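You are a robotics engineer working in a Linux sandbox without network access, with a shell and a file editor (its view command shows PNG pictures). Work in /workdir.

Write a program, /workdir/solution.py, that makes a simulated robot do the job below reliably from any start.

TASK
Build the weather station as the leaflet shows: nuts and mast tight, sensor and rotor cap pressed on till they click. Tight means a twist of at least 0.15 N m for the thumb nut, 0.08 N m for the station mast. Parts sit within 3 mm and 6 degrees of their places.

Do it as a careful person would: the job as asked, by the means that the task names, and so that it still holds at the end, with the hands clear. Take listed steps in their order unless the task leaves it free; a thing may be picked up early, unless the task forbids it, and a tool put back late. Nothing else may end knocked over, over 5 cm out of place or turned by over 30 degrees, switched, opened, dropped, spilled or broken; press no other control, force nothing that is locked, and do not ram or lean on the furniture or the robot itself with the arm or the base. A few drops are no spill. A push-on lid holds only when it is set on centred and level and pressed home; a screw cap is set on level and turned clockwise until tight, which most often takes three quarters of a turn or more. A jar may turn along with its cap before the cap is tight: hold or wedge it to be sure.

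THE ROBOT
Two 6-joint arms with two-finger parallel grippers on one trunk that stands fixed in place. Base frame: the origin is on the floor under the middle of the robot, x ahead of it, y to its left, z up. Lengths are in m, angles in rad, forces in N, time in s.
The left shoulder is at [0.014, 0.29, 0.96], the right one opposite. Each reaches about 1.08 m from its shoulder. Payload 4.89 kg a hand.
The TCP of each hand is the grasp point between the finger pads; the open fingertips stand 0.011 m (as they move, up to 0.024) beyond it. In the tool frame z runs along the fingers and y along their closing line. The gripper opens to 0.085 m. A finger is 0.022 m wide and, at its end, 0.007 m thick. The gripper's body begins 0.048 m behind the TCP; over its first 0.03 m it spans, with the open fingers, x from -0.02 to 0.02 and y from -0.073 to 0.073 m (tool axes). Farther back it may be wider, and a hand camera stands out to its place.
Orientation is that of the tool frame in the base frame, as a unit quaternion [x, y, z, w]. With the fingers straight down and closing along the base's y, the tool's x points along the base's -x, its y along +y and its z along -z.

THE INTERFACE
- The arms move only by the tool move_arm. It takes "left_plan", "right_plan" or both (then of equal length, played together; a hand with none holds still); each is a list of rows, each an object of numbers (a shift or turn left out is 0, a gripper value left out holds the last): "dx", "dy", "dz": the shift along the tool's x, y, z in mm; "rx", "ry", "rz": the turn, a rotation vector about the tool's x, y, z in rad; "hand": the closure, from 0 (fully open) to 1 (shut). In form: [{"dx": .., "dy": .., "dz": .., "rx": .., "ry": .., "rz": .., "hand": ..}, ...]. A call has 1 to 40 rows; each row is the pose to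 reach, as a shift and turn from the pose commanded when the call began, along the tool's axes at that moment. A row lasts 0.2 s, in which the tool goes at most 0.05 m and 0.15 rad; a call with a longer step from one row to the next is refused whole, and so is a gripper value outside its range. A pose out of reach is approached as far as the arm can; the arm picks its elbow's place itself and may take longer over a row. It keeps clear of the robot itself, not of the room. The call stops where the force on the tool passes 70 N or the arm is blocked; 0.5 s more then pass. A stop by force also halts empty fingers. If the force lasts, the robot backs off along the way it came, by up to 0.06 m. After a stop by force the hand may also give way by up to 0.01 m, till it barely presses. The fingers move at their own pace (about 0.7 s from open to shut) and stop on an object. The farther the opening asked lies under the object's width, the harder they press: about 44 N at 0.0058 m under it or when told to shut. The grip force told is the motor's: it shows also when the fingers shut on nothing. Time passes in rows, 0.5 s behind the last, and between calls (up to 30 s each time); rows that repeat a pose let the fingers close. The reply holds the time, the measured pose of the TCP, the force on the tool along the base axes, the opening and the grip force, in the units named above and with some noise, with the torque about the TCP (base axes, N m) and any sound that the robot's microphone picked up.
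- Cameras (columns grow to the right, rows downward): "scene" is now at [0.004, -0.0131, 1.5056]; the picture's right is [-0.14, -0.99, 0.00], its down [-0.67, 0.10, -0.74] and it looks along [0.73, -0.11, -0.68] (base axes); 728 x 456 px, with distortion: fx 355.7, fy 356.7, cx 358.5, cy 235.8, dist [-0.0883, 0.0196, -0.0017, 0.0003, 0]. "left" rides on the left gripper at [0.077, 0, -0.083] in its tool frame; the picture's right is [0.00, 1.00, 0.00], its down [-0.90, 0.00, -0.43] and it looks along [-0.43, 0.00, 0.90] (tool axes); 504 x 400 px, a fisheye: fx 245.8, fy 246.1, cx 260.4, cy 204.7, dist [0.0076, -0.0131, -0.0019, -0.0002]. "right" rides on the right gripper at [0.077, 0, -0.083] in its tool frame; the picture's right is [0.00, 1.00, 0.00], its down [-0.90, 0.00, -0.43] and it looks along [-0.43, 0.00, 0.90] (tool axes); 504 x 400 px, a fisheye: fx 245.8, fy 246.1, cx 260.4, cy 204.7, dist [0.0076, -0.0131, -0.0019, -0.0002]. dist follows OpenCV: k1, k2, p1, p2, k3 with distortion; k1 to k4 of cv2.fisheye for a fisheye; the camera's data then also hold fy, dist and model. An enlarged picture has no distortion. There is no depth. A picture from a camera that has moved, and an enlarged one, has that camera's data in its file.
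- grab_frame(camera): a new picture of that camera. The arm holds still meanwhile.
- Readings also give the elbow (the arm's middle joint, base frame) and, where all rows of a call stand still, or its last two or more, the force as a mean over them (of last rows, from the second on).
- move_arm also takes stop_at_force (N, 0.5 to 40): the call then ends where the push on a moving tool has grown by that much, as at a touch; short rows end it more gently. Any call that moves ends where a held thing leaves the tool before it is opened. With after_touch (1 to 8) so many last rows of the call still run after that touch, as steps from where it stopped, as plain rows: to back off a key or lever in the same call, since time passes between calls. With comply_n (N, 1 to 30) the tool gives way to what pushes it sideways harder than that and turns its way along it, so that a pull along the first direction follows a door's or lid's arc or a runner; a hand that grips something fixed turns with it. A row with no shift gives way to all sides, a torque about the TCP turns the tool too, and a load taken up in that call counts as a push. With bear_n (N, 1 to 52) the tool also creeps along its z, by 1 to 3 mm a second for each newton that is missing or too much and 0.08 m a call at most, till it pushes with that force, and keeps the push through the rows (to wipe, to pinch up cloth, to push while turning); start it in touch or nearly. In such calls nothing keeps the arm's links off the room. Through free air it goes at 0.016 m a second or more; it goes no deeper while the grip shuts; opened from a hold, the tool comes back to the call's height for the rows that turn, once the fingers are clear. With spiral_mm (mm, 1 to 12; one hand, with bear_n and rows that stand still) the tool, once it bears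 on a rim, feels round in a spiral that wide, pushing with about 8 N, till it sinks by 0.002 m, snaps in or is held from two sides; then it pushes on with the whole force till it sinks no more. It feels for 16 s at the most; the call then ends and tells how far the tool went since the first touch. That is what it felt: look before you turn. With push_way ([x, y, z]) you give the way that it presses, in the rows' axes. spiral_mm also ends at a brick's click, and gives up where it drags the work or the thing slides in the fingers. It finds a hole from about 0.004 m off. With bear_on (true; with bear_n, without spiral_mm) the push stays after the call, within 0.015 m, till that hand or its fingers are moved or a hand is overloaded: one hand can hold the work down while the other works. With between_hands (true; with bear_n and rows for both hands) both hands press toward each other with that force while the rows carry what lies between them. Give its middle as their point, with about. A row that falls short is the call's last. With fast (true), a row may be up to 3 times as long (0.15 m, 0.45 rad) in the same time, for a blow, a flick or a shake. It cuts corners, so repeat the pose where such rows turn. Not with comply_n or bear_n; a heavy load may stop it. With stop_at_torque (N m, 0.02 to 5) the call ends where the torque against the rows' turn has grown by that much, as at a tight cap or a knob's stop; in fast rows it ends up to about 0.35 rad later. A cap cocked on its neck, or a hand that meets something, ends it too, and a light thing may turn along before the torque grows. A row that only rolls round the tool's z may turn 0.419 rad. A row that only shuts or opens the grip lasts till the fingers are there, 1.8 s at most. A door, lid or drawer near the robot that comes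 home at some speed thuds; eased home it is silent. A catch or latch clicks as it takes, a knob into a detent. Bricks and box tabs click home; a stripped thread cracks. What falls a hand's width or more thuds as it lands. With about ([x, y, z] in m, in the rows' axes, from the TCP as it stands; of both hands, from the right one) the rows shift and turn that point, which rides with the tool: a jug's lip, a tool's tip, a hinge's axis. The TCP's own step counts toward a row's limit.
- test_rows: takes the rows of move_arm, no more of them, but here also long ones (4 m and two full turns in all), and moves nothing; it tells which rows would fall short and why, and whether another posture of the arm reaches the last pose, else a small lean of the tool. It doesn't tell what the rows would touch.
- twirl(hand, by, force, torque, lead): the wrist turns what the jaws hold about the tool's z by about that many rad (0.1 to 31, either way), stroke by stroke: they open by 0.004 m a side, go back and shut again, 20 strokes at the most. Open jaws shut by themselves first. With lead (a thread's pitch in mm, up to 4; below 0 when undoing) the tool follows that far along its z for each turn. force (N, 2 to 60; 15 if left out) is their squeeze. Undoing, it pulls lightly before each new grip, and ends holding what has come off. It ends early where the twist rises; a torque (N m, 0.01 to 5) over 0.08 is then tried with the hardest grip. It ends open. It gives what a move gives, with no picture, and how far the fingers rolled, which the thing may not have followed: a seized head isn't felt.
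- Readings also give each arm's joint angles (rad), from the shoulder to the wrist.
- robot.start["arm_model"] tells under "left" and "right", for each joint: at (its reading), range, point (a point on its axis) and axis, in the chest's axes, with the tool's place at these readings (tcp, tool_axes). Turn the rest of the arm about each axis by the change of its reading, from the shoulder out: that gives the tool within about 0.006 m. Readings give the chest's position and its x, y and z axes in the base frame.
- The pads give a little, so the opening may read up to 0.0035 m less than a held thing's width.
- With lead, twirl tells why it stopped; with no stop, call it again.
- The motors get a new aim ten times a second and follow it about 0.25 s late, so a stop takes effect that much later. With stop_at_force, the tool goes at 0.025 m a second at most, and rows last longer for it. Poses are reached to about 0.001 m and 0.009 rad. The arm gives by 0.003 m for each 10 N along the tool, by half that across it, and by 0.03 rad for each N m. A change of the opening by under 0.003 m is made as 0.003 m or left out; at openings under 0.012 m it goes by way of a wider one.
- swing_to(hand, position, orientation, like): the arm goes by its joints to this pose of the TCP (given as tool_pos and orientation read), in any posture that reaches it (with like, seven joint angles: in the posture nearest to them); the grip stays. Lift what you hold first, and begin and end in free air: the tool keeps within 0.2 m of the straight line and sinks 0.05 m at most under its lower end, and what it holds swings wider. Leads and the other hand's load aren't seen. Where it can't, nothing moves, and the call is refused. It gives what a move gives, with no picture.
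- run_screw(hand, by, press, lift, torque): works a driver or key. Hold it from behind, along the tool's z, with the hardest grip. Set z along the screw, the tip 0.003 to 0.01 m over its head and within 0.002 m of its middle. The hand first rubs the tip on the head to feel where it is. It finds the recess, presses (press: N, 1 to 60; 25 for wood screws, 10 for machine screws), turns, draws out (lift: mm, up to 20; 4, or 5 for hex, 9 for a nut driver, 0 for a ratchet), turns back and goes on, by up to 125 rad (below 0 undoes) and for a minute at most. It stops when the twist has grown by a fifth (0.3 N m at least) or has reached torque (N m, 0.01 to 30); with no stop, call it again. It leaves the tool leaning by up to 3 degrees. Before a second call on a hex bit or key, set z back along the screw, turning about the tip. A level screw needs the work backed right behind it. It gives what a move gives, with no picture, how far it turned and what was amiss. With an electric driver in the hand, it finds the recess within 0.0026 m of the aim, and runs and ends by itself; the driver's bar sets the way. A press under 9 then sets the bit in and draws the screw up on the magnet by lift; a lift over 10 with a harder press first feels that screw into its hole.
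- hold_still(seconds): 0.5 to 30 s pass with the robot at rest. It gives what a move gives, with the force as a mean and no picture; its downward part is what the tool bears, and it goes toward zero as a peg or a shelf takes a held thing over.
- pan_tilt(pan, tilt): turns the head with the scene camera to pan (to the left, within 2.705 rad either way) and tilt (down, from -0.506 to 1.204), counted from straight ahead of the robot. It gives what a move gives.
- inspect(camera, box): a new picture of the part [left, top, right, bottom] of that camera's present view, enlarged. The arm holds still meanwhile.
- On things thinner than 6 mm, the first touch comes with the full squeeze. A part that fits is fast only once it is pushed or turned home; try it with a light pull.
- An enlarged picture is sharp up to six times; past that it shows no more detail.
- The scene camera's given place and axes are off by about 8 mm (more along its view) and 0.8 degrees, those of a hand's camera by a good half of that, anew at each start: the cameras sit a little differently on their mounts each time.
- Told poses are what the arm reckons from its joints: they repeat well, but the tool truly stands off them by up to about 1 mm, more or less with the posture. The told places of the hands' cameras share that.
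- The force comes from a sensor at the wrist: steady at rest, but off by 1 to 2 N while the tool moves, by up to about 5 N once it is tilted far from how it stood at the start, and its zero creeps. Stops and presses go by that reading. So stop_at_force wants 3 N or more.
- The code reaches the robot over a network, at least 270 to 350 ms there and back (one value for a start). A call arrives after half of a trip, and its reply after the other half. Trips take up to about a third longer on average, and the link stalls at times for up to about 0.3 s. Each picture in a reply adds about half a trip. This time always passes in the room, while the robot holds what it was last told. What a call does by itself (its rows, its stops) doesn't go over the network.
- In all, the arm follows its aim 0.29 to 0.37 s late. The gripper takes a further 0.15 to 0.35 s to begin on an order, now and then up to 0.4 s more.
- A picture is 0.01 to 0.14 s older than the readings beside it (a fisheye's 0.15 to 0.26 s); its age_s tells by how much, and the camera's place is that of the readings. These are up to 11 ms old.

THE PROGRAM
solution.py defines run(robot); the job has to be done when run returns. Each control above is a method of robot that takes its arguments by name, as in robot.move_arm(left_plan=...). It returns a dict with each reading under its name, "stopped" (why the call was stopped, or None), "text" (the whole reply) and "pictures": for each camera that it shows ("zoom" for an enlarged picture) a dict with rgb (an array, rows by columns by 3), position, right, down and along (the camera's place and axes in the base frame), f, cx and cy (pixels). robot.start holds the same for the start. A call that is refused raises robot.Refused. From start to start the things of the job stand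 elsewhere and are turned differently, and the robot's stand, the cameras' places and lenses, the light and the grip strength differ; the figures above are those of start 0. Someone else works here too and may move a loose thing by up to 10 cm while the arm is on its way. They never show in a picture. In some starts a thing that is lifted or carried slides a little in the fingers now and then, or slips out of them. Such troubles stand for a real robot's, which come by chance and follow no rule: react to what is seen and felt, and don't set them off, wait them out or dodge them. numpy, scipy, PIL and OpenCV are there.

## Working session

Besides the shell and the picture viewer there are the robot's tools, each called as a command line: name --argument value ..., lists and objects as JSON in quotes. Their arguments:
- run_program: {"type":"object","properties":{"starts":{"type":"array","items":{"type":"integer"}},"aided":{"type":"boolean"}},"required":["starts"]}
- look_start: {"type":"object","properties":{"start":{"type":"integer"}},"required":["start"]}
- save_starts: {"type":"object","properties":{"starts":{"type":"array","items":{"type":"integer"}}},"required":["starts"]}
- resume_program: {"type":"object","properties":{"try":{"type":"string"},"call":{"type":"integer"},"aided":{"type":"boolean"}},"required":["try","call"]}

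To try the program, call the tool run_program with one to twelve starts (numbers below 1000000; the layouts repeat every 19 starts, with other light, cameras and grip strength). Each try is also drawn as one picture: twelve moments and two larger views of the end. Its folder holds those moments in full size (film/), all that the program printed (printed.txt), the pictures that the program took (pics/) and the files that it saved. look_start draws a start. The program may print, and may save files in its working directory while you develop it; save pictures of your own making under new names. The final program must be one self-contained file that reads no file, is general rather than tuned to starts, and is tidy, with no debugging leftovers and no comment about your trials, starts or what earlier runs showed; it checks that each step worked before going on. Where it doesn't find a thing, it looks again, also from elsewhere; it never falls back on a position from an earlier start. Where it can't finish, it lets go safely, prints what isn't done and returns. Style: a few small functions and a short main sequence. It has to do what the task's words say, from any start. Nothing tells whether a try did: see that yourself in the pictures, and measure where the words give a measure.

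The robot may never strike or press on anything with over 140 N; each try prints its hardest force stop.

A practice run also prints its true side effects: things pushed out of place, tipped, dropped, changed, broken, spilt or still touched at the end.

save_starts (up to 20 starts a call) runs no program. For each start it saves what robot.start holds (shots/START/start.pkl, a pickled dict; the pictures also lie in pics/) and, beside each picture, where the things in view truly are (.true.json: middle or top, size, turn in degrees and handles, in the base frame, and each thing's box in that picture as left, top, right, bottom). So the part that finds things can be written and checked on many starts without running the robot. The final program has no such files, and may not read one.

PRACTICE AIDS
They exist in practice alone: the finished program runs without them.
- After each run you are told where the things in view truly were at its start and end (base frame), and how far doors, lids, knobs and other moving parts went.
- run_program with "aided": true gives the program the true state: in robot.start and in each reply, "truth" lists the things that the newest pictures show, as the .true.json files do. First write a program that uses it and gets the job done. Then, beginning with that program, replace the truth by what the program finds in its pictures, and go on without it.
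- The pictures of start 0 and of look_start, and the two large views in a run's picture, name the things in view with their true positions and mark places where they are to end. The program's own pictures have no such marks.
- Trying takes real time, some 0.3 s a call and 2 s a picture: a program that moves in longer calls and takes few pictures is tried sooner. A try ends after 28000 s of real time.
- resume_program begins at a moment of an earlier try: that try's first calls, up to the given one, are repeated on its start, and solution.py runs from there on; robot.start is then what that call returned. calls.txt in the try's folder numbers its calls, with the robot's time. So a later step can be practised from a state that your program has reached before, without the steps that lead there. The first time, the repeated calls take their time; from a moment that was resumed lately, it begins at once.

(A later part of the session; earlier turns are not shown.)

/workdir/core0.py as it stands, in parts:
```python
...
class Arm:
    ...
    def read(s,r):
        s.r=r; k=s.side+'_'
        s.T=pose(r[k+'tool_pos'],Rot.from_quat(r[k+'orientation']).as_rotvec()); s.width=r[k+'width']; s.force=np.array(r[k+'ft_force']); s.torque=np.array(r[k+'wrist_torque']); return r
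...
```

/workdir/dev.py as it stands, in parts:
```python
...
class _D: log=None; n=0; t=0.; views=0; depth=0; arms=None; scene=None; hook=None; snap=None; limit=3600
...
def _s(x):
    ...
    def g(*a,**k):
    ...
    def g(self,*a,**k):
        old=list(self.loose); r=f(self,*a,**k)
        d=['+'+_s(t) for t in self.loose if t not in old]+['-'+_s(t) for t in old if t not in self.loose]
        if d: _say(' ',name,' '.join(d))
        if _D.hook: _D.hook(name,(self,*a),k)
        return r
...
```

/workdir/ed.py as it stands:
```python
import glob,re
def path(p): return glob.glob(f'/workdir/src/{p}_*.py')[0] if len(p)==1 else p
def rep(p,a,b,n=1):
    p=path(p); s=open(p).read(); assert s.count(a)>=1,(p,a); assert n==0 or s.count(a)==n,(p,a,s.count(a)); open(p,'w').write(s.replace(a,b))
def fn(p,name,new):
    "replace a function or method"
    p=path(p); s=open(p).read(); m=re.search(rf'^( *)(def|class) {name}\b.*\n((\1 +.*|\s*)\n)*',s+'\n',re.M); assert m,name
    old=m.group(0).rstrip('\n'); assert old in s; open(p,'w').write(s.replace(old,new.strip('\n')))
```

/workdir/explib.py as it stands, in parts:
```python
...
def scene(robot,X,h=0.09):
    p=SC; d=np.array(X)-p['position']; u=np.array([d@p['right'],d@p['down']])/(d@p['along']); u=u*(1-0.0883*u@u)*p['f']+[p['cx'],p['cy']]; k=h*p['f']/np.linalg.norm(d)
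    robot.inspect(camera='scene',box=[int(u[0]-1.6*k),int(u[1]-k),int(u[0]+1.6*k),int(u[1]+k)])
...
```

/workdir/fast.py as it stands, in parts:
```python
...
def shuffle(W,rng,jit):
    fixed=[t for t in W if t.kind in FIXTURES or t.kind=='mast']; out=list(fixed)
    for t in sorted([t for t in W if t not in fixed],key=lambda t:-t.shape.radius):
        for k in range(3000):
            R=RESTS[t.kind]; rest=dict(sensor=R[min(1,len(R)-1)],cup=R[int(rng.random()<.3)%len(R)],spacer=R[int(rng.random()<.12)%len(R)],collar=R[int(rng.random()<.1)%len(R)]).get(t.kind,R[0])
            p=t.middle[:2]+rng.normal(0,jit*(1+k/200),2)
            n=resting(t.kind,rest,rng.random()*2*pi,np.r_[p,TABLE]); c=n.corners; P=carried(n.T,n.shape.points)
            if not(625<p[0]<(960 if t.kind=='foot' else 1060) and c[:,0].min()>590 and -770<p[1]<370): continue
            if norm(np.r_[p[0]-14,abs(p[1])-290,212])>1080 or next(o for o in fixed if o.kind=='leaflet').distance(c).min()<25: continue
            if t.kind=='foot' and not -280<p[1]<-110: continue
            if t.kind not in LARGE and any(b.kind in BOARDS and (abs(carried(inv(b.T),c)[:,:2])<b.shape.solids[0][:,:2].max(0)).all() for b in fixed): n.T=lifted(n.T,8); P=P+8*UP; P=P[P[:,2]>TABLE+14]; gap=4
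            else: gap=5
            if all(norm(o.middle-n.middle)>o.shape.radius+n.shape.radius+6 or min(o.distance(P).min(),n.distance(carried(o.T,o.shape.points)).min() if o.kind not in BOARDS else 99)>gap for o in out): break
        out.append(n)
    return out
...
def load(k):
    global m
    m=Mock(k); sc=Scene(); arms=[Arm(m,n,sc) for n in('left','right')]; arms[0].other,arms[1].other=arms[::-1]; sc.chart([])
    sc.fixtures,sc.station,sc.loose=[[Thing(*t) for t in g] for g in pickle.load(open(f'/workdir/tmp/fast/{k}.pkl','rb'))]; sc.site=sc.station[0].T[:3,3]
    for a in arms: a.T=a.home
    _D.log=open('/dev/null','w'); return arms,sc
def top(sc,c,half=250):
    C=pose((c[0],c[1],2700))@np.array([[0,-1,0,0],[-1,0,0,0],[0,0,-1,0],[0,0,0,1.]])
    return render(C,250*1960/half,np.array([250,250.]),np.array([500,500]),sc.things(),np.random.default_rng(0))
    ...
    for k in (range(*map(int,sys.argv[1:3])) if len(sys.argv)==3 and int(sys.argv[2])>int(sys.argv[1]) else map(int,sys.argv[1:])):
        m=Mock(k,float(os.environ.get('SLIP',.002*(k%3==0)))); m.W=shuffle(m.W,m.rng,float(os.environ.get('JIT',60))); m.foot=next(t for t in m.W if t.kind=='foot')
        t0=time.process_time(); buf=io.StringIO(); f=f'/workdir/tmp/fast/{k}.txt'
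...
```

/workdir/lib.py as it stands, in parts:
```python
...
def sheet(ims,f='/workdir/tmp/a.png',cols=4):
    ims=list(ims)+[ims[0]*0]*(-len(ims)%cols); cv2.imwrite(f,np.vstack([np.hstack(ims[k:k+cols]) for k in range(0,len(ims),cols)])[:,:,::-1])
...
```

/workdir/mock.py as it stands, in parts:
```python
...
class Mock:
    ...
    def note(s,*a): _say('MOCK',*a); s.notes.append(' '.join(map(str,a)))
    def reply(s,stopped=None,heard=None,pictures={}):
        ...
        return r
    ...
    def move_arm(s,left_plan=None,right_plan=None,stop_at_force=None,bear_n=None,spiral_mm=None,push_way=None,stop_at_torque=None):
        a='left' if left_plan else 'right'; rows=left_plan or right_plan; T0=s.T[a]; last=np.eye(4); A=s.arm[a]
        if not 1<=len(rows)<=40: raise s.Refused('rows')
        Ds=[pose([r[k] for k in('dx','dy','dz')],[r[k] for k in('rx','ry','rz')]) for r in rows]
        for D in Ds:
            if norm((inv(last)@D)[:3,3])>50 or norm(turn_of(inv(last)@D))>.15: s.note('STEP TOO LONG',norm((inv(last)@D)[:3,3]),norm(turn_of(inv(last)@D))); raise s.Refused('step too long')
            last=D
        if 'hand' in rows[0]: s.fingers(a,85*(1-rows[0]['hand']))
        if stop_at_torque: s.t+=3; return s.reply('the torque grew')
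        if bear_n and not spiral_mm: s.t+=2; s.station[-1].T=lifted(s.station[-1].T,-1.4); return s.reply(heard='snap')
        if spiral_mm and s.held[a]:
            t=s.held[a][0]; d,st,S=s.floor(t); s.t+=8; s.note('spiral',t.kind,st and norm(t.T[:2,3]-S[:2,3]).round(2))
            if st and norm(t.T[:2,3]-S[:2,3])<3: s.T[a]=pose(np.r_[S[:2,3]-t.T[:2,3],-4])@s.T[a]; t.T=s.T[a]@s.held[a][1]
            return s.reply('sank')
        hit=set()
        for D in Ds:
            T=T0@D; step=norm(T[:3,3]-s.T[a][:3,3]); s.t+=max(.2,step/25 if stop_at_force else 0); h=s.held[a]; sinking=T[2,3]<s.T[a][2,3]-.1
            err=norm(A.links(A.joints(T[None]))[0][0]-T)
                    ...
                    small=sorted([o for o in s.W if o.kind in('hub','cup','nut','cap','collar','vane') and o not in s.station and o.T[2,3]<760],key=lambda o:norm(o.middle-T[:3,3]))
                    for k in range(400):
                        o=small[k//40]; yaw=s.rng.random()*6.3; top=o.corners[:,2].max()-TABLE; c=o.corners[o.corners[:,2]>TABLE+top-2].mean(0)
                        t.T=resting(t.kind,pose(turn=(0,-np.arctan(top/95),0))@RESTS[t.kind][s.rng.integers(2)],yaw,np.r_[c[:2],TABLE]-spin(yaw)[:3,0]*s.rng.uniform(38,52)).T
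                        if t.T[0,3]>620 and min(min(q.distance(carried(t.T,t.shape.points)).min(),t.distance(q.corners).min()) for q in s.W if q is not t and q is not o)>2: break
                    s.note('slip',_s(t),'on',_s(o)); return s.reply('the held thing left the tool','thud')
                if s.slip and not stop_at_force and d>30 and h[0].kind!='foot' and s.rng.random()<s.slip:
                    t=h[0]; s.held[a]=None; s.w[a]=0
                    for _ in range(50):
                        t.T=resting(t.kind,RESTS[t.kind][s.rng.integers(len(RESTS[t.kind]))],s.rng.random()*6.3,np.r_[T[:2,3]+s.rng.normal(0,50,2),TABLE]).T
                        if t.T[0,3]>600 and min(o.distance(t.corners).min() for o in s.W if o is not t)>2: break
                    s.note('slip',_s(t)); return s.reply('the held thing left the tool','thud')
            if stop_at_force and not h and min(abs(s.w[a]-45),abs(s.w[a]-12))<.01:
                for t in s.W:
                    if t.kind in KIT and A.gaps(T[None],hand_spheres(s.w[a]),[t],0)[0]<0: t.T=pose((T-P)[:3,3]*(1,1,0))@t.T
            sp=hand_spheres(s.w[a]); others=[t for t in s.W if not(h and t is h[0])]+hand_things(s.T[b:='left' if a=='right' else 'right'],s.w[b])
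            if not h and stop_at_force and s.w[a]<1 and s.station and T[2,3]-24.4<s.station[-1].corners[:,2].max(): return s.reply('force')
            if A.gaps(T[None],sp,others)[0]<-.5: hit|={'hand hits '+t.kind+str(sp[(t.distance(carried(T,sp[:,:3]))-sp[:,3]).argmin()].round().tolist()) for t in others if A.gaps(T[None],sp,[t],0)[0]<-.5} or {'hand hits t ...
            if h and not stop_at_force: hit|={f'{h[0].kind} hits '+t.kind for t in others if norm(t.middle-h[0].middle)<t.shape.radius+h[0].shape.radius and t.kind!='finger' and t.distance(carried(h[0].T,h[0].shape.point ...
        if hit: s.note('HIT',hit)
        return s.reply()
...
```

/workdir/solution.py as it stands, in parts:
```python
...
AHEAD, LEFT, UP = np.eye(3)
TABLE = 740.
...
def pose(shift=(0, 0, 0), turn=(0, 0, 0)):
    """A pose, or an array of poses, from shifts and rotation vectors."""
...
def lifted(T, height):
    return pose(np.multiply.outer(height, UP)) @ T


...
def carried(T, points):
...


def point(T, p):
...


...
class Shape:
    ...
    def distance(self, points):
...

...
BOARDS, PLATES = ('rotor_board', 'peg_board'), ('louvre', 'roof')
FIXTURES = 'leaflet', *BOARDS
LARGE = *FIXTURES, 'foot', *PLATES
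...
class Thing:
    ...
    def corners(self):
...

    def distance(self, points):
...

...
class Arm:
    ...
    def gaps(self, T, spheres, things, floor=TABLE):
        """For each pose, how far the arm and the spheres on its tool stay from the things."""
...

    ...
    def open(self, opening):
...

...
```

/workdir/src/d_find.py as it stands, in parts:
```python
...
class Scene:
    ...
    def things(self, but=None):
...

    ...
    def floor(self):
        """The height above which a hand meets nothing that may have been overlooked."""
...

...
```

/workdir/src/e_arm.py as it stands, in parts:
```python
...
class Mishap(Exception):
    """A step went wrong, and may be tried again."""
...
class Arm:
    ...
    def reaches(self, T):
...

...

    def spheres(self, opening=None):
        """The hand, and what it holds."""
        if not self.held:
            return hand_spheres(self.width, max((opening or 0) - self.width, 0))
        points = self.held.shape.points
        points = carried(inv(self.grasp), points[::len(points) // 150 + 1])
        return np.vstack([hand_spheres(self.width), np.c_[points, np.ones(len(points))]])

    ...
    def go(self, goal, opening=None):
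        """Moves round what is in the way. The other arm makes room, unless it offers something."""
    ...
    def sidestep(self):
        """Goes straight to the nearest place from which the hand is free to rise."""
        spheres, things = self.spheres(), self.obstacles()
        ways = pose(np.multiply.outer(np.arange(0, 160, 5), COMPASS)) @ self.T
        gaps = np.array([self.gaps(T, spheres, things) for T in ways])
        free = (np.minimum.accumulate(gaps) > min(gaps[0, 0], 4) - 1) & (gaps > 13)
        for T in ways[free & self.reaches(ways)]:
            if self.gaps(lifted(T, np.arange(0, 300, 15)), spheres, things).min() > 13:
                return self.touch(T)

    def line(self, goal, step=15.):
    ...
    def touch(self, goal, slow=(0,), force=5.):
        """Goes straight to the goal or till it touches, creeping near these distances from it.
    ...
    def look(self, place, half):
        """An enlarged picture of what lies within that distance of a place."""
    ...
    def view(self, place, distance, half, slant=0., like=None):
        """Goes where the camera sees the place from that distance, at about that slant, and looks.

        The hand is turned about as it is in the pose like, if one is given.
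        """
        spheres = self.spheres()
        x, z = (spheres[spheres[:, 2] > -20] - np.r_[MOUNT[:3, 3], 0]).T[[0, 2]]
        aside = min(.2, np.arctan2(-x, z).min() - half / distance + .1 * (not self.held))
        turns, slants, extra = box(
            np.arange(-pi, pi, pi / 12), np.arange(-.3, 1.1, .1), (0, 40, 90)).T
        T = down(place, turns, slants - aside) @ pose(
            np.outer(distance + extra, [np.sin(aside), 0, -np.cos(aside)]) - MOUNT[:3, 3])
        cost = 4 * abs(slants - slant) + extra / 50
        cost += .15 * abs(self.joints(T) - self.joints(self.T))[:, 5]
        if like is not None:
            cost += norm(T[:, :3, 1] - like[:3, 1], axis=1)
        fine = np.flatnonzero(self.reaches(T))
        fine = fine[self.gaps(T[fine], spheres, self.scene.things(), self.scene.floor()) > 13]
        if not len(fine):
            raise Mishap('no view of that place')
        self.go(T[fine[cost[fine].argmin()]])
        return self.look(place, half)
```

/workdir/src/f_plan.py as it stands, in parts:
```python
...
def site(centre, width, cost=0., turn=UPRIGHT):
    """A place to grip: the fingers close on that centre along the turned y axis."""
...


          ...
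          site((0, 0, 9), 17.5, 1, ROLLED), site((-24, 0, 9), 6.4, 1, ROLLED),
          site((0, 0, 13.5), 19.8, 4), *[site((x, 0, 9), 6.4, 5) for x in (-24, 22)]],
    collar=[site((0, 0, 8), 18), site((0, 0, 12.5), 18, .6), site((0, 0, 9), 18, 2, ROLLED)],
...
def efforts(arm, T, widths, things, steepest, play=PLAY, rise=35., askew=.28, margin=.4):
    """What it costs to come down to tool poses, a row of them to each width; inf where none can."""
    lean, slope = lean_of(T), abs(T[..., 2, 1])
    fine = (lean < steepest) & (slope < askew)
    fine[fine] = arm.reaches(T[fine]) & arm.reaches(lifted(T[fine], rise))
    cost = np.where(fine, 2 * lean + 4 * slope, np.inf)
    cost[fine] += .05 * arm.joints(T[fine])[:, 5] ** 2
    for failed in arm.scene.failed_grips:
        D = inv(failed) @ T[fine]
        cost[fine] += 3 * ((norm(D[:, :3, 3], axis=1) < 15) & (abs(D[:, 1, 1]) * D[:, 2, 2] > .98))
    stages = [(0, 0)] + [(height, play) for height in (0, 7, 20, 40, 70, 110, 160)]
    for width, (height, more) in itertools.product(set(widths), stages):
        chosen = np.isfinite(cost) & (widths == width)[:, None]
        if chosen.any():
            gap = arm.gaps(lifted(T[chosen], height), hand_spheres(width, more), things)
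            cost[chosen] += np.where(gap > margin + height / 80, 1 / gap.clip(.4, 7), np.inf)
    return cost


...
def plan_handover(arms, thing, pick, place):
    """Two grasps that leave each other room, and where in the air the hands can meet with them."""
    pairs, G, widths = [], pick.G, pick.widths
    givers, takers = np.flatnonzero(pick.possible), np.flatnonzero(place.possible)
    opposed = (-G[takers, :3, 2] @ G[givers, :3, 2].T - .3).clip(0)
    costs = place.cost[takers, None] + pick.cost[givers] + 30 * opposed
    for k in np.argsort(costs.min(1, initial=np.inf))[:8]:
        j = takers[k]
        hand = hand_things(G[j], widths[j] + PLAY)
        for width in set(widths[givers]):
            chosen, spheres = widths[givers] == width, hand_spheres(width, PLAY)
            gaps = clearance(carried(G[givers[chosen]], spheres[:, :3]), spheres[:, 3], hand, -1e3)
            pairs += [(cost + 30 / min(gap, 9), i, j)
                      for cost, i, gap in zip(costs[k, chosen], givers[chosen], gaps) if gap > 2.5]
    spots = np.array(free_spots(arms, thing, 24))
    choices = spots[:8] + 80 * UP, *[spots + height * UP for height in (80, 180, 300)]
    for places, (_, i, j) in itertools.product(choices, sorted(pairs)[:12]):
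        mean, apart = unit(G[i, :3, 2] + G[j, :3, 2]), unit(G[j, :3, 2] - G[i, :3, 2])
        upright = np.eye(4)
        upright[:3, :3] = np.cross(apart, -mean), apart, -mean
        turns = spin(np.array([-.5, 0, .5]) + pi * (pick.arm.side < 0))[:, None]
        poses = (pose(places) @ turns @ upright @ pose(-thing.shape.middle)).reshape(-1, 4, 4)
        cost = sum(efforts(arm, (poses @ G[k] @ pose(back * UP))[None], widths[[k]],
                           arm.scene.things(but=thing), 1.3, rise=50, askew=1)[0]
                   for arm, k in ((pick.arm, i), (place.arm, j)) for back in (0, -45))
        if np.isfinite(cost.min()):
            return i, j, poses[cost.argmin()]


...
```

```bash
cd /workdir && cp old/final_031.py solution.py && python - <<'E'
s=open('mock.py').read()
s=s.replace("        if bear_n and not spiral_mm:","""        if bear_n and push_way and not spiral_mm:
            t=min(s.W,key=lambda t:t.distance(point(T0,(0,0,24))[None])[0]+99*(t.kind in FIXTURES)); s.T[a]=T0@Ds[-1]; t.T=pose((s.T[a]-T0)[:3,3]*(1,1,0)*(1 if t.T[2,2]>.9 else .15))@t.T; s.note('dragged',t.kind); return s.reply()
        if bear_n and not spiral_mm:""")
s=s.replace("if not h and stop_at_force and s.w[a]<1 and s.station and T[2,3]-24.4<s.station[-1].corners[:,2].max(): return s.reply('force')","if not h and stop_at_force and s.w[a]<1 and A.gaps(T[None],sp,others)[0]<0: return s.reply('force')")
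s=s.replace("""                        if t.T[0,3]>600 and min(o.distance(t.corners).min() for o in s.W if o is not t)>2: break
""","""                        if any(b.kind in BOARDS and (abs(point(inv(b.T),t.middle)[:2])<b.shape.solids[0][:,:2].max(0)-5).all() for b in s.W): t.T=lifted(t.T,8.6)
                        if t.T[0,3]>600 and norm(np.r_[t.T[0,3]-14,abs(t.T[1,3])-290,212])<1085 and min(min(o.distance(carried(t.T,t.shape.points)).min(),t.distance(carried(o.T,o.shape.points)).min()) for o in s.W if o is not t and norm(o.middle-t.middle)<o.shape.radius+t.shape.radius+5 or o.kind=='leaflet')>.5: break
""").replace("for _ in range(50):","for _ in range(300):")
open('mock.py','w').write(s)
s=open('fast.py').read()
a=s.index("            if t.kind not in LARGE and any("); b=s.index("        out.append(n)")
s=s[:a]+"""            on=t.kind not in LARGE and any(b.kind in BOARDS and (abs(carried(inv(b.T),c)[:,:2])<b.shape.solids[0][:,:2].max(0)).all() for b in fixed)
            if on: n.T=lifted(n.T,8); P=P+8*UP
            P=np.vstack([P,P[P[:,2]<P[:,2].min()+1]+4*UP]); P=P[P[:,2]>TABLE+12] if on else P
            gap=min([99]+[min(o.distance(P).min(),n.distance(carried(o.T,o.shape.points)).min() if not(on and o.kind in BOARDS) else 99) for o in out if norm(o.middle-n.middle)<o.shape.radius+n.shape.radius+20])
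            if gap>3 and (not hard or k>150 or gap<12 or norm(np.r_[p[0]-14,abs(p[1])-290,212])>1040): break
"""+s[b:]
s=s.replace("        for k in range(3000):","        hard=t.kind!='foot' and rng.random()<float(os.environ.get('HARD',.4))\n        for k in range(3000):")
s=s.replace("'SLIP',.002*(k%3==0)","'SLIP',.005*(k%2==0)")
open('fast.py','w').write(s)
E
rm tmp/fast/*; export OMP_NUM_THREADS=1; (python fast.py 200 250 > tmp/f0.txt 2>&1 &) ; python fast.py 250 300 > tmp/f1.txt 2>&1; while pgrep -f "fast.py 200" >/dev/null; do sleep 5; done
```

```text
Still running in the background as job /tmp/bash_jobs.1000/b89fb90e40be (pid 13610).
```

```bash
cd /workdir && sleep 560; cat tmp/f0.txt tmp/f1.txt | cut -c1-300 | grep -E "FAIL|\[|side [1-9]|way|cannot|could not|reach|view" ; cat tmp/f0.txt tmp/f1.txt | wc -l
```

```text
201 OK on:20 t 1440 cpu 51 relay 2 side 0  ['dragged louvre']
208 OK on:20 t 1461 cpu 45 relay 1 side 0 the cup slipped. | the cap slipped. ['dragged cap']
211 OK on:20 t 1486 cpu 52 relay 6 side 0  ['dragged louvre']
212 OK on:20 t 1948 cpu 54 relay 7 side 0 the louvre slipped.x3 | the nut slipped. | the nut could not be brought to its seat. | the vane was not between the fingers. | the cup slipped.x2 
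216 FAIL on:19 t 1629 cpu 58 relay 5 side 8 the collar slipped. | the cup slipped. | no free way.x8 | Not finished: no free way. Not yet put on: cap. 
223 OK on:20 t 1460 cpu 47 relay 2 side 0  ["HIT {'hand hits table'}"]
231 OK on:20 t 1467 cpu 42 relay 3 side 0  ["HIT {'hand hits vane[87.0, 8.0, -102.0, 24.0]'}"]
250 OK on:20 t 1644 cpu 66 relay 8 side 0 the spacer slipped. ['dragged sensor']
273 FAIL on:13 t 1343 cpu 37 relay 0 side 0 the vane was not between the fingers.x8 | Not finished: the vane was not between the fingers. Not yet put on: vane, collar, hub, cup, cup, cup, cap. 
280 OK on:20 t 1638 cpu 48 relay 4 side 0 the spacer slipped. | the vane slipped.x2 | the cup slipped. ["HIT {'hand hits table'}"]
66
```

```bash
cd /workdir && c(){ sed 's/<__main__[^>]*>//g' | cut -c1-210; }; grep -m1 -B22 -A10 "NO ROUTE" tmp/fast/216.txt | c; echo; grep -E "> take.*vane|MOCK" tmp/fast/273.txt | tail -12 | c; echo; grep -B5 "HIT" tmp/fast/231.txt | c; echo; grep -E "relay  nut|rake|plan_relay nut" tmp/fast/212.txt | c
```

```text
 459 1526.3 791.1     > hand_over left right [917.4,-45.6,74.5 lean2.36] [3.5,0.0,-714.1 lean0.00] 11.00
 460 1530.0 791.2       > check_grasp left (0.30 0.30 0.50 0.02 0.05 0.02) (2 0.50 3 0.10 0.20 0.10)
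 460 1530.0 791.2       < check_grasp -> 
 463 1539.6 791.4         [move_arm right {'stop_at_force': 5.0}] z=93.0 w=21.0 F=[0, 0, 0] 
 463 1539.6 791.4       = touch right [913.9,-64.0,93.0 lean0.79] -> 0.04
 467 1549.4 791.6       > check_grasp right (1.50 0.50 1.50 0.00 0.06 0.00)
 467 1549.4 791.6       < check_grasp -> 
 467 1549.4 791.6   < bring -> right
 468 1553.1 791.7   > check_grasp right
 468 1553.1 791.7   < check_grasp -> 
 468 1553.1 791.7   > lower right cup#19 [625.8,-110.7,236.1 lean0.00]
 470 1558.5 791.8       [move_arm right {'stop_at_force': 5.0}] z=236.1 w=10.4 F=[0, 0, 0] force
 470 1558.5 791.8     = touch right [625.7,-110.8,233.1 lean0.00] -> 3.01
 470 1558.5 791.8   < lower -> True
 470 1558.5 791.8   MOCK seated cup off 0.02 drop 0.0
 472 1561.7 791.8   = is_seated  cup#19 () -> True
 472 1561.7 791.8 > mount  cap#20 03:08:57
 472 1561.7 791.8   > look_over  cap#20
 473 1563.8 791.8   < look_over -> False
 473 1563.8 791.8   > bring  cap#20
 473 1563.8 791.8     > find  cap
 473 1563.8 791.8       > examine  cap(725.2,-217.9,0.0 up1.00 c1.30)
 474 1566.5 792.0         NO ROUTE right [754.7,-269.0,211.5 lean0.20] [725.2,-232.0,105.3 lean0.30] [[-0.03, 0.97, 1.26, -0.11, 0.17, -1.0], [0.18, 0.89, 1.44, -0.06, -0.29, -1.76]]
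 474 1566.5 792.0         > sidestep right
 475 1567.6 792.1             [move_arm right {'stop_at_force': 5.0}] z=211.5 w=18.4 F=[0, 0, 0] 
 475 1567.6 792.1           = touch right [754.7,-269.0,211.5 lean0.20] -> 0.00
 475 1567.6 792.1         < sidestep -> 0.00
 475 1567.6 792.1         NO ROUTE right [754.7,-269.0,211.5 lean0.20] [725.2,-232.0,105.3 lean0.30] [[-0.03, 0.97, 1.26, -0.11, 0.17, -1.0], [0.18, 0.89, 1.44, -0.06, -0.29, -1.76]]
 475 1567.6 792.1       ! examine Mishap('no free way')
 475 1567.6 792.1     ! find Mishap('no free way')
 475 1567.6 792.1   ! bring Mishap('no free way')
 475 1567.6 792.1 ! mount Mishap('no free way')
 476 1570.1 792.1 > mount  cap#20 03:08:58

 183  528.6 1048.9   MOCK seated roof off 0.05 drop 0.0
 198  568.1 1050.2   MOCK seated nut off 0.01 drop -0.0
 217  713.6 1051.8   MOCK seated nut off 0.0 drop -0.0
 237  861.6 1053.0   MOCK seated mast off 0.07 drop 0.0
 275 1019.6 1054.0     > take left:14 1533 vane(721.8,-190.0,0.0 up1.00 c1.30) ( )
 289 1063.2 1055.1     > take left:14 1535 vane(721.7,-190.0,0.0 up1.00 c1.30) ( )
 303 1107.5 1056.2     > take right:27 1618 vane(721.7,-190.0,0.0 up1.00 c1.30) ( )
 316 1147.0 1057.3     > take left:14 1533 vane(721.7,-190.0,0.0 up1.00 c1.30) ( )
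 330 1191.6 1058.4     > take left:14 1535 vane(721.8,-190.0,0.0 up1.00 c1.30) ( )
 344 1235.9 1059.5     > take right:27 1617 vane(721.7,-190.0,0.0 up1.00 c1.30) ( )
 357 1275.7 1060.6     > take right:27 1618 vane(721.8,-190.0,0.0 up1.00 c1.30) ( )
 370 1315.2 1061.6     > take left:14 1533 vane(721.7,-190.0,0.0 up1.00 c1.30) ( )

 351 1222.3 1477.1     > hand_over left right [784.2,-184.0,65.3 lean2.36] [3.5,0.0,-714.1 lean0.00] 11.00
 352 1226.2 1477.2       > check_grasp left (0.30 0.30 0.50 0.02 0.05 0.02) (2 0.50 3 0.10 0.20 0.10)
 352 1226.2 1477.2       < check_grasp -> 
 355 1236.0 1477.5         [move_arm right {'stop_at_force': 5.0}] z=84.9 w=21.0 F=[0, 0, 0] 
 355 1236.0 1477.5       = touch right [773.5,-197.6,84.8 lean0.79] -> 0.09
 357 1238.3 1477.6       MOCK HIT {'hand hits vane[87.0, 8.0, -102.0, 24.0]'}

 268  876.9 554.4     > relay  nut(1037.7,315.7,0.0 up1.00 c1.30) ( ) (left) (left:8 right:8)
 268  876.9 554.7       = plan_relay nut(1037.7,315.7,0.0 up1.00 c1.30) (left:10 right:0) (left) (left:8 right:8) -> (left:10 left:10 130)
 295  951.6 556.5     > relay  nut(890.8,238.7,13.8 up-1.00 c1.30) ( ) (left) (left:8 right:8)
 295  951.6 557.9       = plan_relay nut(890.8,238.7,13.8 up-1.00 c1.30) (left:18 right:0) (left) (left:8 right:8) -> (left:18 left:18 120)
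 307  979.0 558.5     > relay  nut(815.0,330.0,13.8 up-1.00 c1.30) ( ) (left) (left:8 right:8)
 307  979.0 559.9       = plan_relay nut(815.0,330.0,13.8 up-1.00 c1.30) (left:21 right:0) (left) (left:8 right:8) -> (left:21 left:1 316)
 320 1011.7 560.4     > relay  nut(740.0,336.9,12.6 up0.00 c1.30) ( ) (left) (left:8 right:8)
 320 1011.7 565.5       = plan_relay nut(740.0,336.9,12.6 up0.00 c1.30) (left:120 right:4) (left) (left:8 right:8) -> (left:120 left:56 66)
 333 1043.7 566.2     > relay  nut(672.0,330.0,12.6 up0.00 c1.30) ( ) (left) (left:8 right:8)
 333 1043.7 566.7       = plan_relay nut(672.0,330.0,12.6 up0.00 c1.30) (left:56 right:52) (left) (left:8 right:8) -> (right:52 right:1 10)
```

```bash
cd /workdir && sleep 120; cat tmp/f0.txt tmp/f1.txt | cut -c1-300 | grep -E "FAIL|\[|side [1-9]|way|cannot|could not|reach|view" | grep -v -E "^(201|208|211|212|216|223|231|250|273|280) " ; cat tmp/f0.txt tmp/f1.txt | wc -l
```

```text
234 OK on:20 t 1643 cpu 58 relay 5 side 0 the louvre slipped.x2 | the cup slipped. ['grip off centre vane 1.8']
284 OK on:20 t 1486 cpu 50 relay 1 side 0 the sensor slipped. | the louvre slipped. ["HIT {'hand hits table'}"]
286 OK on:20 t 1775 cpu 61 relay 5 side 0 the spacer slipped.x3 | the louvre slipped. | the nut slipped. | the cup slipped. ['dragged vane']
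288 OK on:20 t 1864 cpu 68 relay 10 side 0 the sensor slipped.x2 | the spacer slipped. | the nut slipped. | the vane slipped. | the vane could not be brought to its seat. 
91
```

```bash
cd /workdir && python - <<'E'
from ed import *
rep('f',"site((0, 0, 13.5), 19.8, 4), *[site((x, 0, 9), 6.4, 5) for x in (-24, 22)]],","site((0, 0, 13.5), 19.8, 4), site((-24, 0, 9), 6.4, 5), site((32, 0, 9), 10.4, 6)],")
rep('f',"(0, 7, 20, 40, 70, 110, 160)]","(0, 7, 20, 40, 70, 110, 160, 220)]")
rep('f',"arm.scene.things(but=thing), 1.3, rise=50, askew=1)[0]","arm.scene.things(but=thing), 1.3, rise=50, askew=1, margin=4)[0]")
rep('e','''    def spheres(self, opening=None):''','''    def can_rise(self, T, things):
        return self.gaps(lifted(T, np.arange(0, 300, 15)), self.spheres(), things).min() > 8

    def spheres(self, opening=None):''')
rep('e','''        for T in ways[free & self.reaches(ways)]:
            if self.gaps(lifted(T, np.arange(0, 300, 15)), spheres, things).min() > 13:
                return self.touch(T)
''','''        for T in ways[free & self.reaches(ways)]:
            if self.can_rise(T, things):
                return self.touch(T)
''')
rep('e','''        fine = np.flatnonzero(self.reaches(T))
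        fine = fine[self.gaps(T[fine], spheres, self.scene.things(), self.scene.floor()) > 13]
        if not len(fine):
            raise Mishap('no view of that place')
        self.go(T[fine[cost[fine].argmin()]])
        return self.look(place, half)
''','''        things, fine = self.scene.things(), np.flatnonzero(self.reaches(T))
        fine = fine[self.gaps(T[fine], spheres, things, self.scene.floor()) > 13]
        for k in fine[cost[fine].argsort()]:
            if self.can_rise(T[k], things):
                self.go(T[k])
                return self.look(place, half)
        raise Mishap('no view of that place')
''')
E
c(){ sed 's/<__main__[^>]*>//g' | cut -c1-210; }; grep -E "relay  vane|rake|plan_relay vane|slip vane|take.*vane|topples|tip_over" tmp/fast/288.txt | c; echo; grep -E "relay  vane|rake|plan_relay vane|slip vane|take.*vane" tmp/fast/286.txt | c; sleep 200; cat tmp/f0.txt tmp/f1.txt | grep -c FAIL;  cat tmp/f0.txt tmp/f1.txt | wc -l
```

```text
 365 1286.3 1788.8     > take right:113 56 vane(937.1,-611.2,0.0 up1.00 c1.30) ( )
 370 1296.6 1789.1   MOCK slip vane(974.1,-598.6,9.8 up0.00)
 377 1319.9 1789.7     > relay  vane(974.1,-598.6,9.8 up0.00 c1.30) ( ) (right) (left:199 right:175)
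 377 1319.9 1791.3       = plan_relay vane(974.1,-598.6,9.8 up0.00 c1.30) (left:0 right:23) (right) (left:199 right:175) -> (right:23 right:11 857)
 377 1319.9 1791.3       > take right:23 857 vane(974.1,-598.6,9.8 up0.00 c1.30) ( )
 390 1353.7 1792.1     > relay  vane(966.0,-510.9,9.8 up-0.00 c1.30) ( ) (right) (left:199 right:175)
 390 1353.7 1793.4       = plan_relay vane(966.0,-510.9,9.8 up-0.00 c1.30) (left:0 right:15) (right) (left:199 right:175) -> (right:15 right:11 857)
 390 1353.7 1793.4       > take right:15 857 vane(966.0,-510.9,9.8 up-0.00 c1.30) ( )
 402 1383.5 1794.2     > relay  vane(974.8,-580.9,9.8 up-0.00 c1.30) ( ) (right) (left:199 right:175)
 402 1383.5 1795.6       = plan_relay vane(974.8,-580.9,9.8 up-0.00 c1.30) (left:0 right:11) (right) (left:199 right:175) -> (right:11 right:11 857)
 402 1383.5 1795.6       > take right:11 857 vane(974.8,-580.9,9.8 up-0.00 c1.30) ( )
 414 1414.0 1796.5     > relay  vane(900.9,-80.2,9.8 up-0.00 c1.30) ( ) (right) (left:199 right:175)
 414 1414.0 1797.8       = plan_relay vane(900.9,-80.2,9.8 up-0.00 c1.30) (left:0 right:31) (right) (left:199 right:175) -> (right:31 right:1 897)
 414 1414.0 1797.8       > take right:31 897 vane(900.9,-80.2,9.8 up-0.00 c1.30) ( )
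 429 1449.9 1798.8     > relay  vane(870.8,5.2,9.8 up0.00 c1.30) ( ) (left) (left:199 right:175)
 429 1449.9 1800.8       = plan_relay vane(870.8,5.2,9.8 up0.00 c1.30) (left:14 right:1) (left) (left:199 right:175) -> (left:14 left:6 897)
 429 1449.9 1800.8       > take left:14 897 vane(870.8,5.2,9.8 up0.00 c1.30) ( )
 443 1488.5 1802.0     > take left:19 931 vane(936.0,344.0,9.8 up-0.00 c1.30) ( )

 401 1379.6 1684.4     > relay  vane(1019.2,37.6,0.0 up1.00 c1.30) ( ) (left) (left:208 right:340)
 401 1379.6 1686.2       = plan_relay vane(1019.2,37.6,0.0 up1.00 c1.30) (left:0 right:0) (left) (left:208 right:340) -> None
 401 1379.6 1687.9       = plan_relay vane(1019.2,37.6,0.0 up1.00 c1.30) (left:0 right:0) (left) (left:208 right:340) -> None
 401 1379.6 1687.9       = plan_rake left vane(1019.2,37.6,0.0 up1.00 c1.30) False -> None
 401 1379.6 1688.3       = plan_rake left vane(1019.2,37.6,0.0 up1.00 c1.30) True -> ([1014.8,50.3,53.7 lean0.70] 0.00 [-168.5, -22.7, -0.0])
 401 1379.6 1688.3       > rake left vane(1019.2,37.6,0.0 up1.00 c1.30) [1014.8,50.3,53.7 lean0.70] 0.00 [-168.5, -22.7, -0.0]
 407 1398.8 1689.0     > take left:141 57 vane(850.7,14.8,0.0 up1.00 c1.30) ( )
2
97
```

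```bash
cd /workdir && while pgrep -f "fast.py 2[05]0" >/dev/null; do sleep 5; done; grep -c FAIL tmp/f0.txt tmp/f1.txt; export OMP_NUM_THREADS=1; (python fast.py 216 231 273 > tmp/f0.txt 2>&1; python fast.py 300 365 >> tmp/f0.txt 2>&1 ) & python fast.py 365 432 > tmp/f1.txt 2>&1; wait
```

```text
tmp/f0.txt:1
tmp/f1.txt:1
Still running in the background as job /tmp/bash_jobs.1000/a3ce026d01e7 (pid 14235).
```

```bash
cd /workdir && sleep 570; cat tmp/f0.txt tmp/f1.txt | cut -c1-300 | grep -E "^(216|231|273) |FAIL|\[|side [1-9]|way|cannot|could not|reach|view"; cat tmp/f0.txt tmp/f1.txt | wc -l
```

```text
216 OK on:20 t 1627 cpu 76 relay 6 side 0 the collar slipped. | the cup slipped. 
231 OK on:20 t 1467 cpu 51 relay 3 side 0  ["HIT {'hand hits vane[87.0, 8.0, -102.0, 24.0]'}"]
273 OK on:20 t 1398 cpu 47 relay 0 side 0  
306 OK on:20 t 1693 cpu 71 relay 4 side 0 the vane slipped.x2 | the cup slipped.x2 ['dragged louvre']
317 FAIL on:16 t 1286 cpu 150 relay 12 side 0 the cup lies where it cannot be taken.x8 | Not finished: the cup lies where it cannot be taken. Not yet put on: cup, cup, cup, cap. 
322 OK on:20 t 1468 cpu 48 relay 1 side 0 the spacer slipped. | the cup slipped. ["HIT {'hand hits table'}"]
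324 OK on:20 t 1692 cpu 63 relay 6 side 0 the cup slipped.x2 | the cap slipped.x2 ['dragged spacer', 'dragged vane']
367 OK on:20 t 1606 cpu 75 relay 9 side 0 the spacer could not be brought to its seat. 
370 OK on:20 t 1667 cpu 84 relay 8 side 0 the louvre slipped. | the roof slipped. | the cup could not be brought to its seat. | the cap slipped. 
380 FAIL on:17 t 1516 cpu 92 relay 8 side 0 the louvre slipped. | the hub slipped. | the cup slipped.x3 | the cup lies where it cannot be taken.x5 | Not finished: the cup lies where it cannot be taken. Not yet put on: cup, cup, cap. 
381 OK on:20 t 1454 cpu 49 relay 3 side 0  ["HIT {'hand hits table'}"]
382 OK on:20 t 1995 cpu 285 relay 29 side 0 the sensor slipped. | the louvre could not be brought to its seat.x7 ['dragged louvre']
51
```

```bash
cd /workdir && c(){ sed 's/<__main__[^>]*>//g' | cut -c1-190; }; for k in 317 380; do grep -m1 -B12 "cannot be taken" tmp/fast/$k.txt | c; echo; done; grep -E "> relay|> rake|plan_relay.*-> \(" tmp/fast/382.txt | c | head -16; grep -E "> relay|> rake|plan_relay.*-> \(" tmp/fast/367.txt | c | head -12; grep -B7 "HIT" tmp/fast/231.txt | c; cat > tmp/show.py <<'E'
import sys; A=sys.argv[1:]; __name__='x'
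exec(open('/workdir/fast.py').read())
import re
ims=[]
for k in A:
    arms,sc=load(int(k)); g=re.findall(r'> relay  (\w+)\(([-\d.]+),([-\d.]+)',open(f'/workdir/tmp/fast/{k}.txt').read())[-1]
    t=min(sc.loose,key=lambda t:norm(t.T[:2,3]-np.float64(g[1:])))
    print(k,_s(t),[round(norm((t.middle-a.base)[:2])) for a in arms]); ims.append(top(sc,t.middle,150))
sheet(ims,cols=min(4,len(ims)))
E
python tmp/show.py 317 380
```

```text
 344 1194.5 935.4       > examine  cup(644.3,-341.3,6.4 up0.00 c1.30)
 346 1199.9 935.5       < examine -> (cup(644.9,-338.3,6.4 up0.00 c1.30) ( ))
 346 1199.9 935.5     < find -> (cup(644.9,-338.3,6.4 up0.00 c1.30) ( ))
 346 1199.9 935.6     = best_pair (left:0 right:0) (left:1 right:2) -> None
 346 1199.9 935.6     = plan_handover  cup(644.9,-338.3,6.4 up0.00 c1.30) left:0 right:2 -> None
 346 1199.9 935.7     = plan_handover  cup(644.9,-338.3,6.4 up0.00 c1.30) right:0 left:1 -> None
 346 1199.9 935.7     > relay  cup(644.9,-338.3,6.4 up0.00 c1.30) ( )  (left:1 right:2)
 346 1199.9 939.4       = plan_relay cup(644.9,-338.3,6.4 up0.00 c1.30) (left:0 right:0)  (left:1 right:2) -> None
 346 1199.9 943.6       = plan_relay cup(644.9,-338.3,6.4 up0.00 c1.30) (left:0 right:0)  (left:1 right:2) -> None
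 346 1199.9 943.6       = best_pair (left:0 right:0) (left:0 right:0) -> None
 346 1199.9 944.8       = plan_rake right cup(644.9,-338.3,6.4 up0.00 c1.30) False -> None
 346 1199.9 946.7       = plan_rake right cup(644.9,-338.3,6.4 up0.00 c1.30) True -> None
 346 1199.9 946.7     ! relay Mishap('the cup lies where it cannot be taken')

 435 1454.5 928.1       > examine  cup(789.9,-71.5,6.4 up0.00 c1.30)
 437 1460.1 928.3       < examine -> (cup(789.9,-71.5,6.4 up0.00 c1.30) ( ))
 437 1460.1 928.3     < find -> (cup(789.9,-71.5,6.4 up0.00 c1.30) ( ))
 437 1460.1 928.5     = best_pair (left:0 right:0) (left:2 right:2) -> None
 437 1460.1 928.5     = plan_handover  cup(789.9,-71.5,6.4 up0.00 c1.30) left:0 right:2 -> None
 437 1460.1 928.5     = plan_handover  cup(789.9,-71.5,6.4 up0.00 c1.30) right:0 left:2 -> None
 437 1460.1 928.5     > relay  cup(789.9,-71.5,6.4 up0.00 c1.30) ( )  (left:2 right:2)
 437 1460.1 931.9       = plan_relay cup(789.9,-71.5,6.4 up0.00 c1.30) (left:0 right:0)  (left:2 right:2) -> None
 437 1460.1 935.2       = plan_relay cup(789.9,-71.5,6.4 up0.00 c1.30) (left:0 right:0)  (left:2 right:2) -> None
 437 1460.1 935.2       = best_pair (left:0 right:0) (left:0 right:0) -> None
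 437 1460.1 935.5       = plan_rake right cup(789.9,-71.5,6.4 up0.00 c1.30) False -> None
 437 1460.1 935.8       = plan_rake right cup(789.9,-71.5,6.4 up0.00 c1.30) True -> None
 437 1460.1 935.8     ! relay Mishap('the cup lies where it cannot be taken')

 101  298.5 1032.1     > relay  louvre(795.8,94.7,0.0 up1.00 c1.30) ( ) (left) (left:270 right:360)
 103  306.5 1035.9       > relay  roof(920.2,28.8,0.0 up1.00 c1.30) ( ) (left) None
 103  306.5 1036.6         = plan_relay roof(920.2,28.8,0.0 up1.00 c1.30) (left:104 right:26) (left) None -> (left:104 left:68 2128)
 115  333.2 1037.9     > relay  louvre(795.8,94.7,0.0 up1.00 c1.30) ( ) (left) (left:270 right:360)
 115  333.2 1044.7       > rake left louvre(795.8,94.7,0.0 up1.00 c1.30) [872.1,81.9,23.8 lean0.00] 45.00 [-9.9, 1.7, -0.0]
 121  349.1 1046.3     > relay  louvre(794.8,94.8,0.0 up1.00 c1.30) ( ) (left) (left:270 right:360)
 121  349.1 1053.0       > rake left louvre(794.8,94.8,0.0 up1.00 c1.30) [871.1,82.0,23.8 lean0.00] 45.00 [-9.9, 1.7, -0.0]
 127  364.3 1054.5     > relay  louvre(793.8,95.0,0.0 up1.00 c1.30) ( ) (left) (left:270 right:360)
 127  364.3 1061.2       > rake left louvre(793.8,95.0,0.0 up1.00 c1.30) [870.1,82.2,23.8 lean0.00] 45.00 [-9.9, 1.7, -0.0]
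 137  399.1 1062.9     > relay  louvre(792.8,95.2,0.0 up1.00 c1.30) ( ) (left) (left:270 right:360)
 137  399.1 1069.1       > rake left louvre(792.8,95.2,0.0 up1.00 c1.30) [869.2,82.3,23.8 lean0.00] 45.00 [-9.9, 1.7, -0.0]
 143  414.9 1070.6     > relay  louvre(791.9,95.3,0.0 up1.00 c1.30) ( ) (left) (left:270 right:360)
 143  414.9 1076.8       > rake left louvre(791.9,95.3,0.0 up1.00 c1.30) [868.2,82.4,23.8 lean0.00] 45.00 [-9.9, 1.7, -0.0]
 149  429.7 1078.1     > relay  louvre(790.9,95.5,0.0 up1.00 c1.30) ( ) (left) (left:270 right:360)
 149  429.7 1083.9       > rake left louvre(790.9,95.5,0.0 up1.00 c1.30) [867.2,82.6,23.8 lean0.00] 45.00 [-9.9, 1.7, -0.0]
 155  444.5 1085.1     > relay  louvre(789.9,95.7,0.0 up1.00 c1.30) ( ) (left) (left:270 right:360)
  28   96.1 136.7   > relay  louvre(746.3,23.2,0.0 up1.00 c1.30) ( ) (left)
  28   96.1 137.8     = plan_relay louvre(746.3,23.2,0.0 up1.00 c1.30) (left:130 right:108) (left) () -> (left:130 left:78 372)
  60  191.3 142.1     > relay  sensor(913.1,187.6,7.9 up0.00 c1.30) ( ) (left) (left:94 right:93)
  60  191.3 145.7       = plan_relay sensor(913.1,187.6,7.9 up0.00 c1.30) (left:144 right:0) (left) (left:94 right:93) -> (left:144 left:141 30)
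 106  316.9 153.2     > relay  spacer(988.5,31.9,7.4 up0.00 c1.30) ( ) (left) (left:81 right:81)
 108  324.5 154.8       > relay  roof(1005.5,101.7,0.0 up1.00 c1.30) ( ) (left) None
 108  324.5 155.1         = plan_relay roof(1005.5,101.7,0.0 up1.00 c1.30) (left:14 right:4) (left) None -> (left:14 left:12 2988)
 121  352.4 156.7     > relay  spacer(988.5,31.9,7.4 up0.00 c1.30) ( ) (left) (left:81 right:81)
 123  356.8 158.2       > relay  nut(955.8,36.8,0.0 up1.00 c1.30) ( ) (left) None
 123  356.8 158.8         = plan_relay nut(955.8,36.8,0.0 up1.00 c1.30) (left:15 right:8) (left) None -> (left:15 left:15 131)
 136  389.4 160.3     > relay  spacer(988.5,31.9,7.4 up0.00 c1.30) ( ) (left) (left:81 right:81)
 136  389.4 161.6       > rake left spacer(988.5,31.9,7.4 up0.00 c1.30) [1007.3,16.4,27.7 lean0.70] 12.00 [-156.4, 66.6, -0.0]
 349 1218.9 118.3         [move_arm left {'stop_at_force': 5.0}] z=26.5 w=41.5 F=[0, 0, 0] 
 349 1218.9 118.3       = touch left [964.6,-23.4,26.5 lean0.60] -> 0.05
 351 1222.3 118.5     > hand_over left right [784.2,-184.0,65.3 lean2.36] [3.5,0.0,-714.1 lean0.00] 11.00
 352 1226.2 118.7       > check_grasp left (0.30 0.30 0.50 0.02 0.05 0.02) (2 0.50 3 0.10 0.20 0.10)
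 352 1226.2 118.7       < check_grasp -> 
 355 1236.0 119.0         [move_arm right {'stop_at_force': 5.0}] z=84.9 w=21.0 F=[0, 0, 0] 
 355 1236.0 119.0       = touch right [773.5,-197.6,84.8 lean0.79] -> 0.09
 357 1238.3 119.2       MOCK HIT {'hand hits vane[87.0, 8.0, -102.0, 24.0]'}
317 cup(644.9,-338.3,6.4 up0.00) [961, 568]
380 cup(789.9,-71.5,6.4 up0.00) [852, 799]
```

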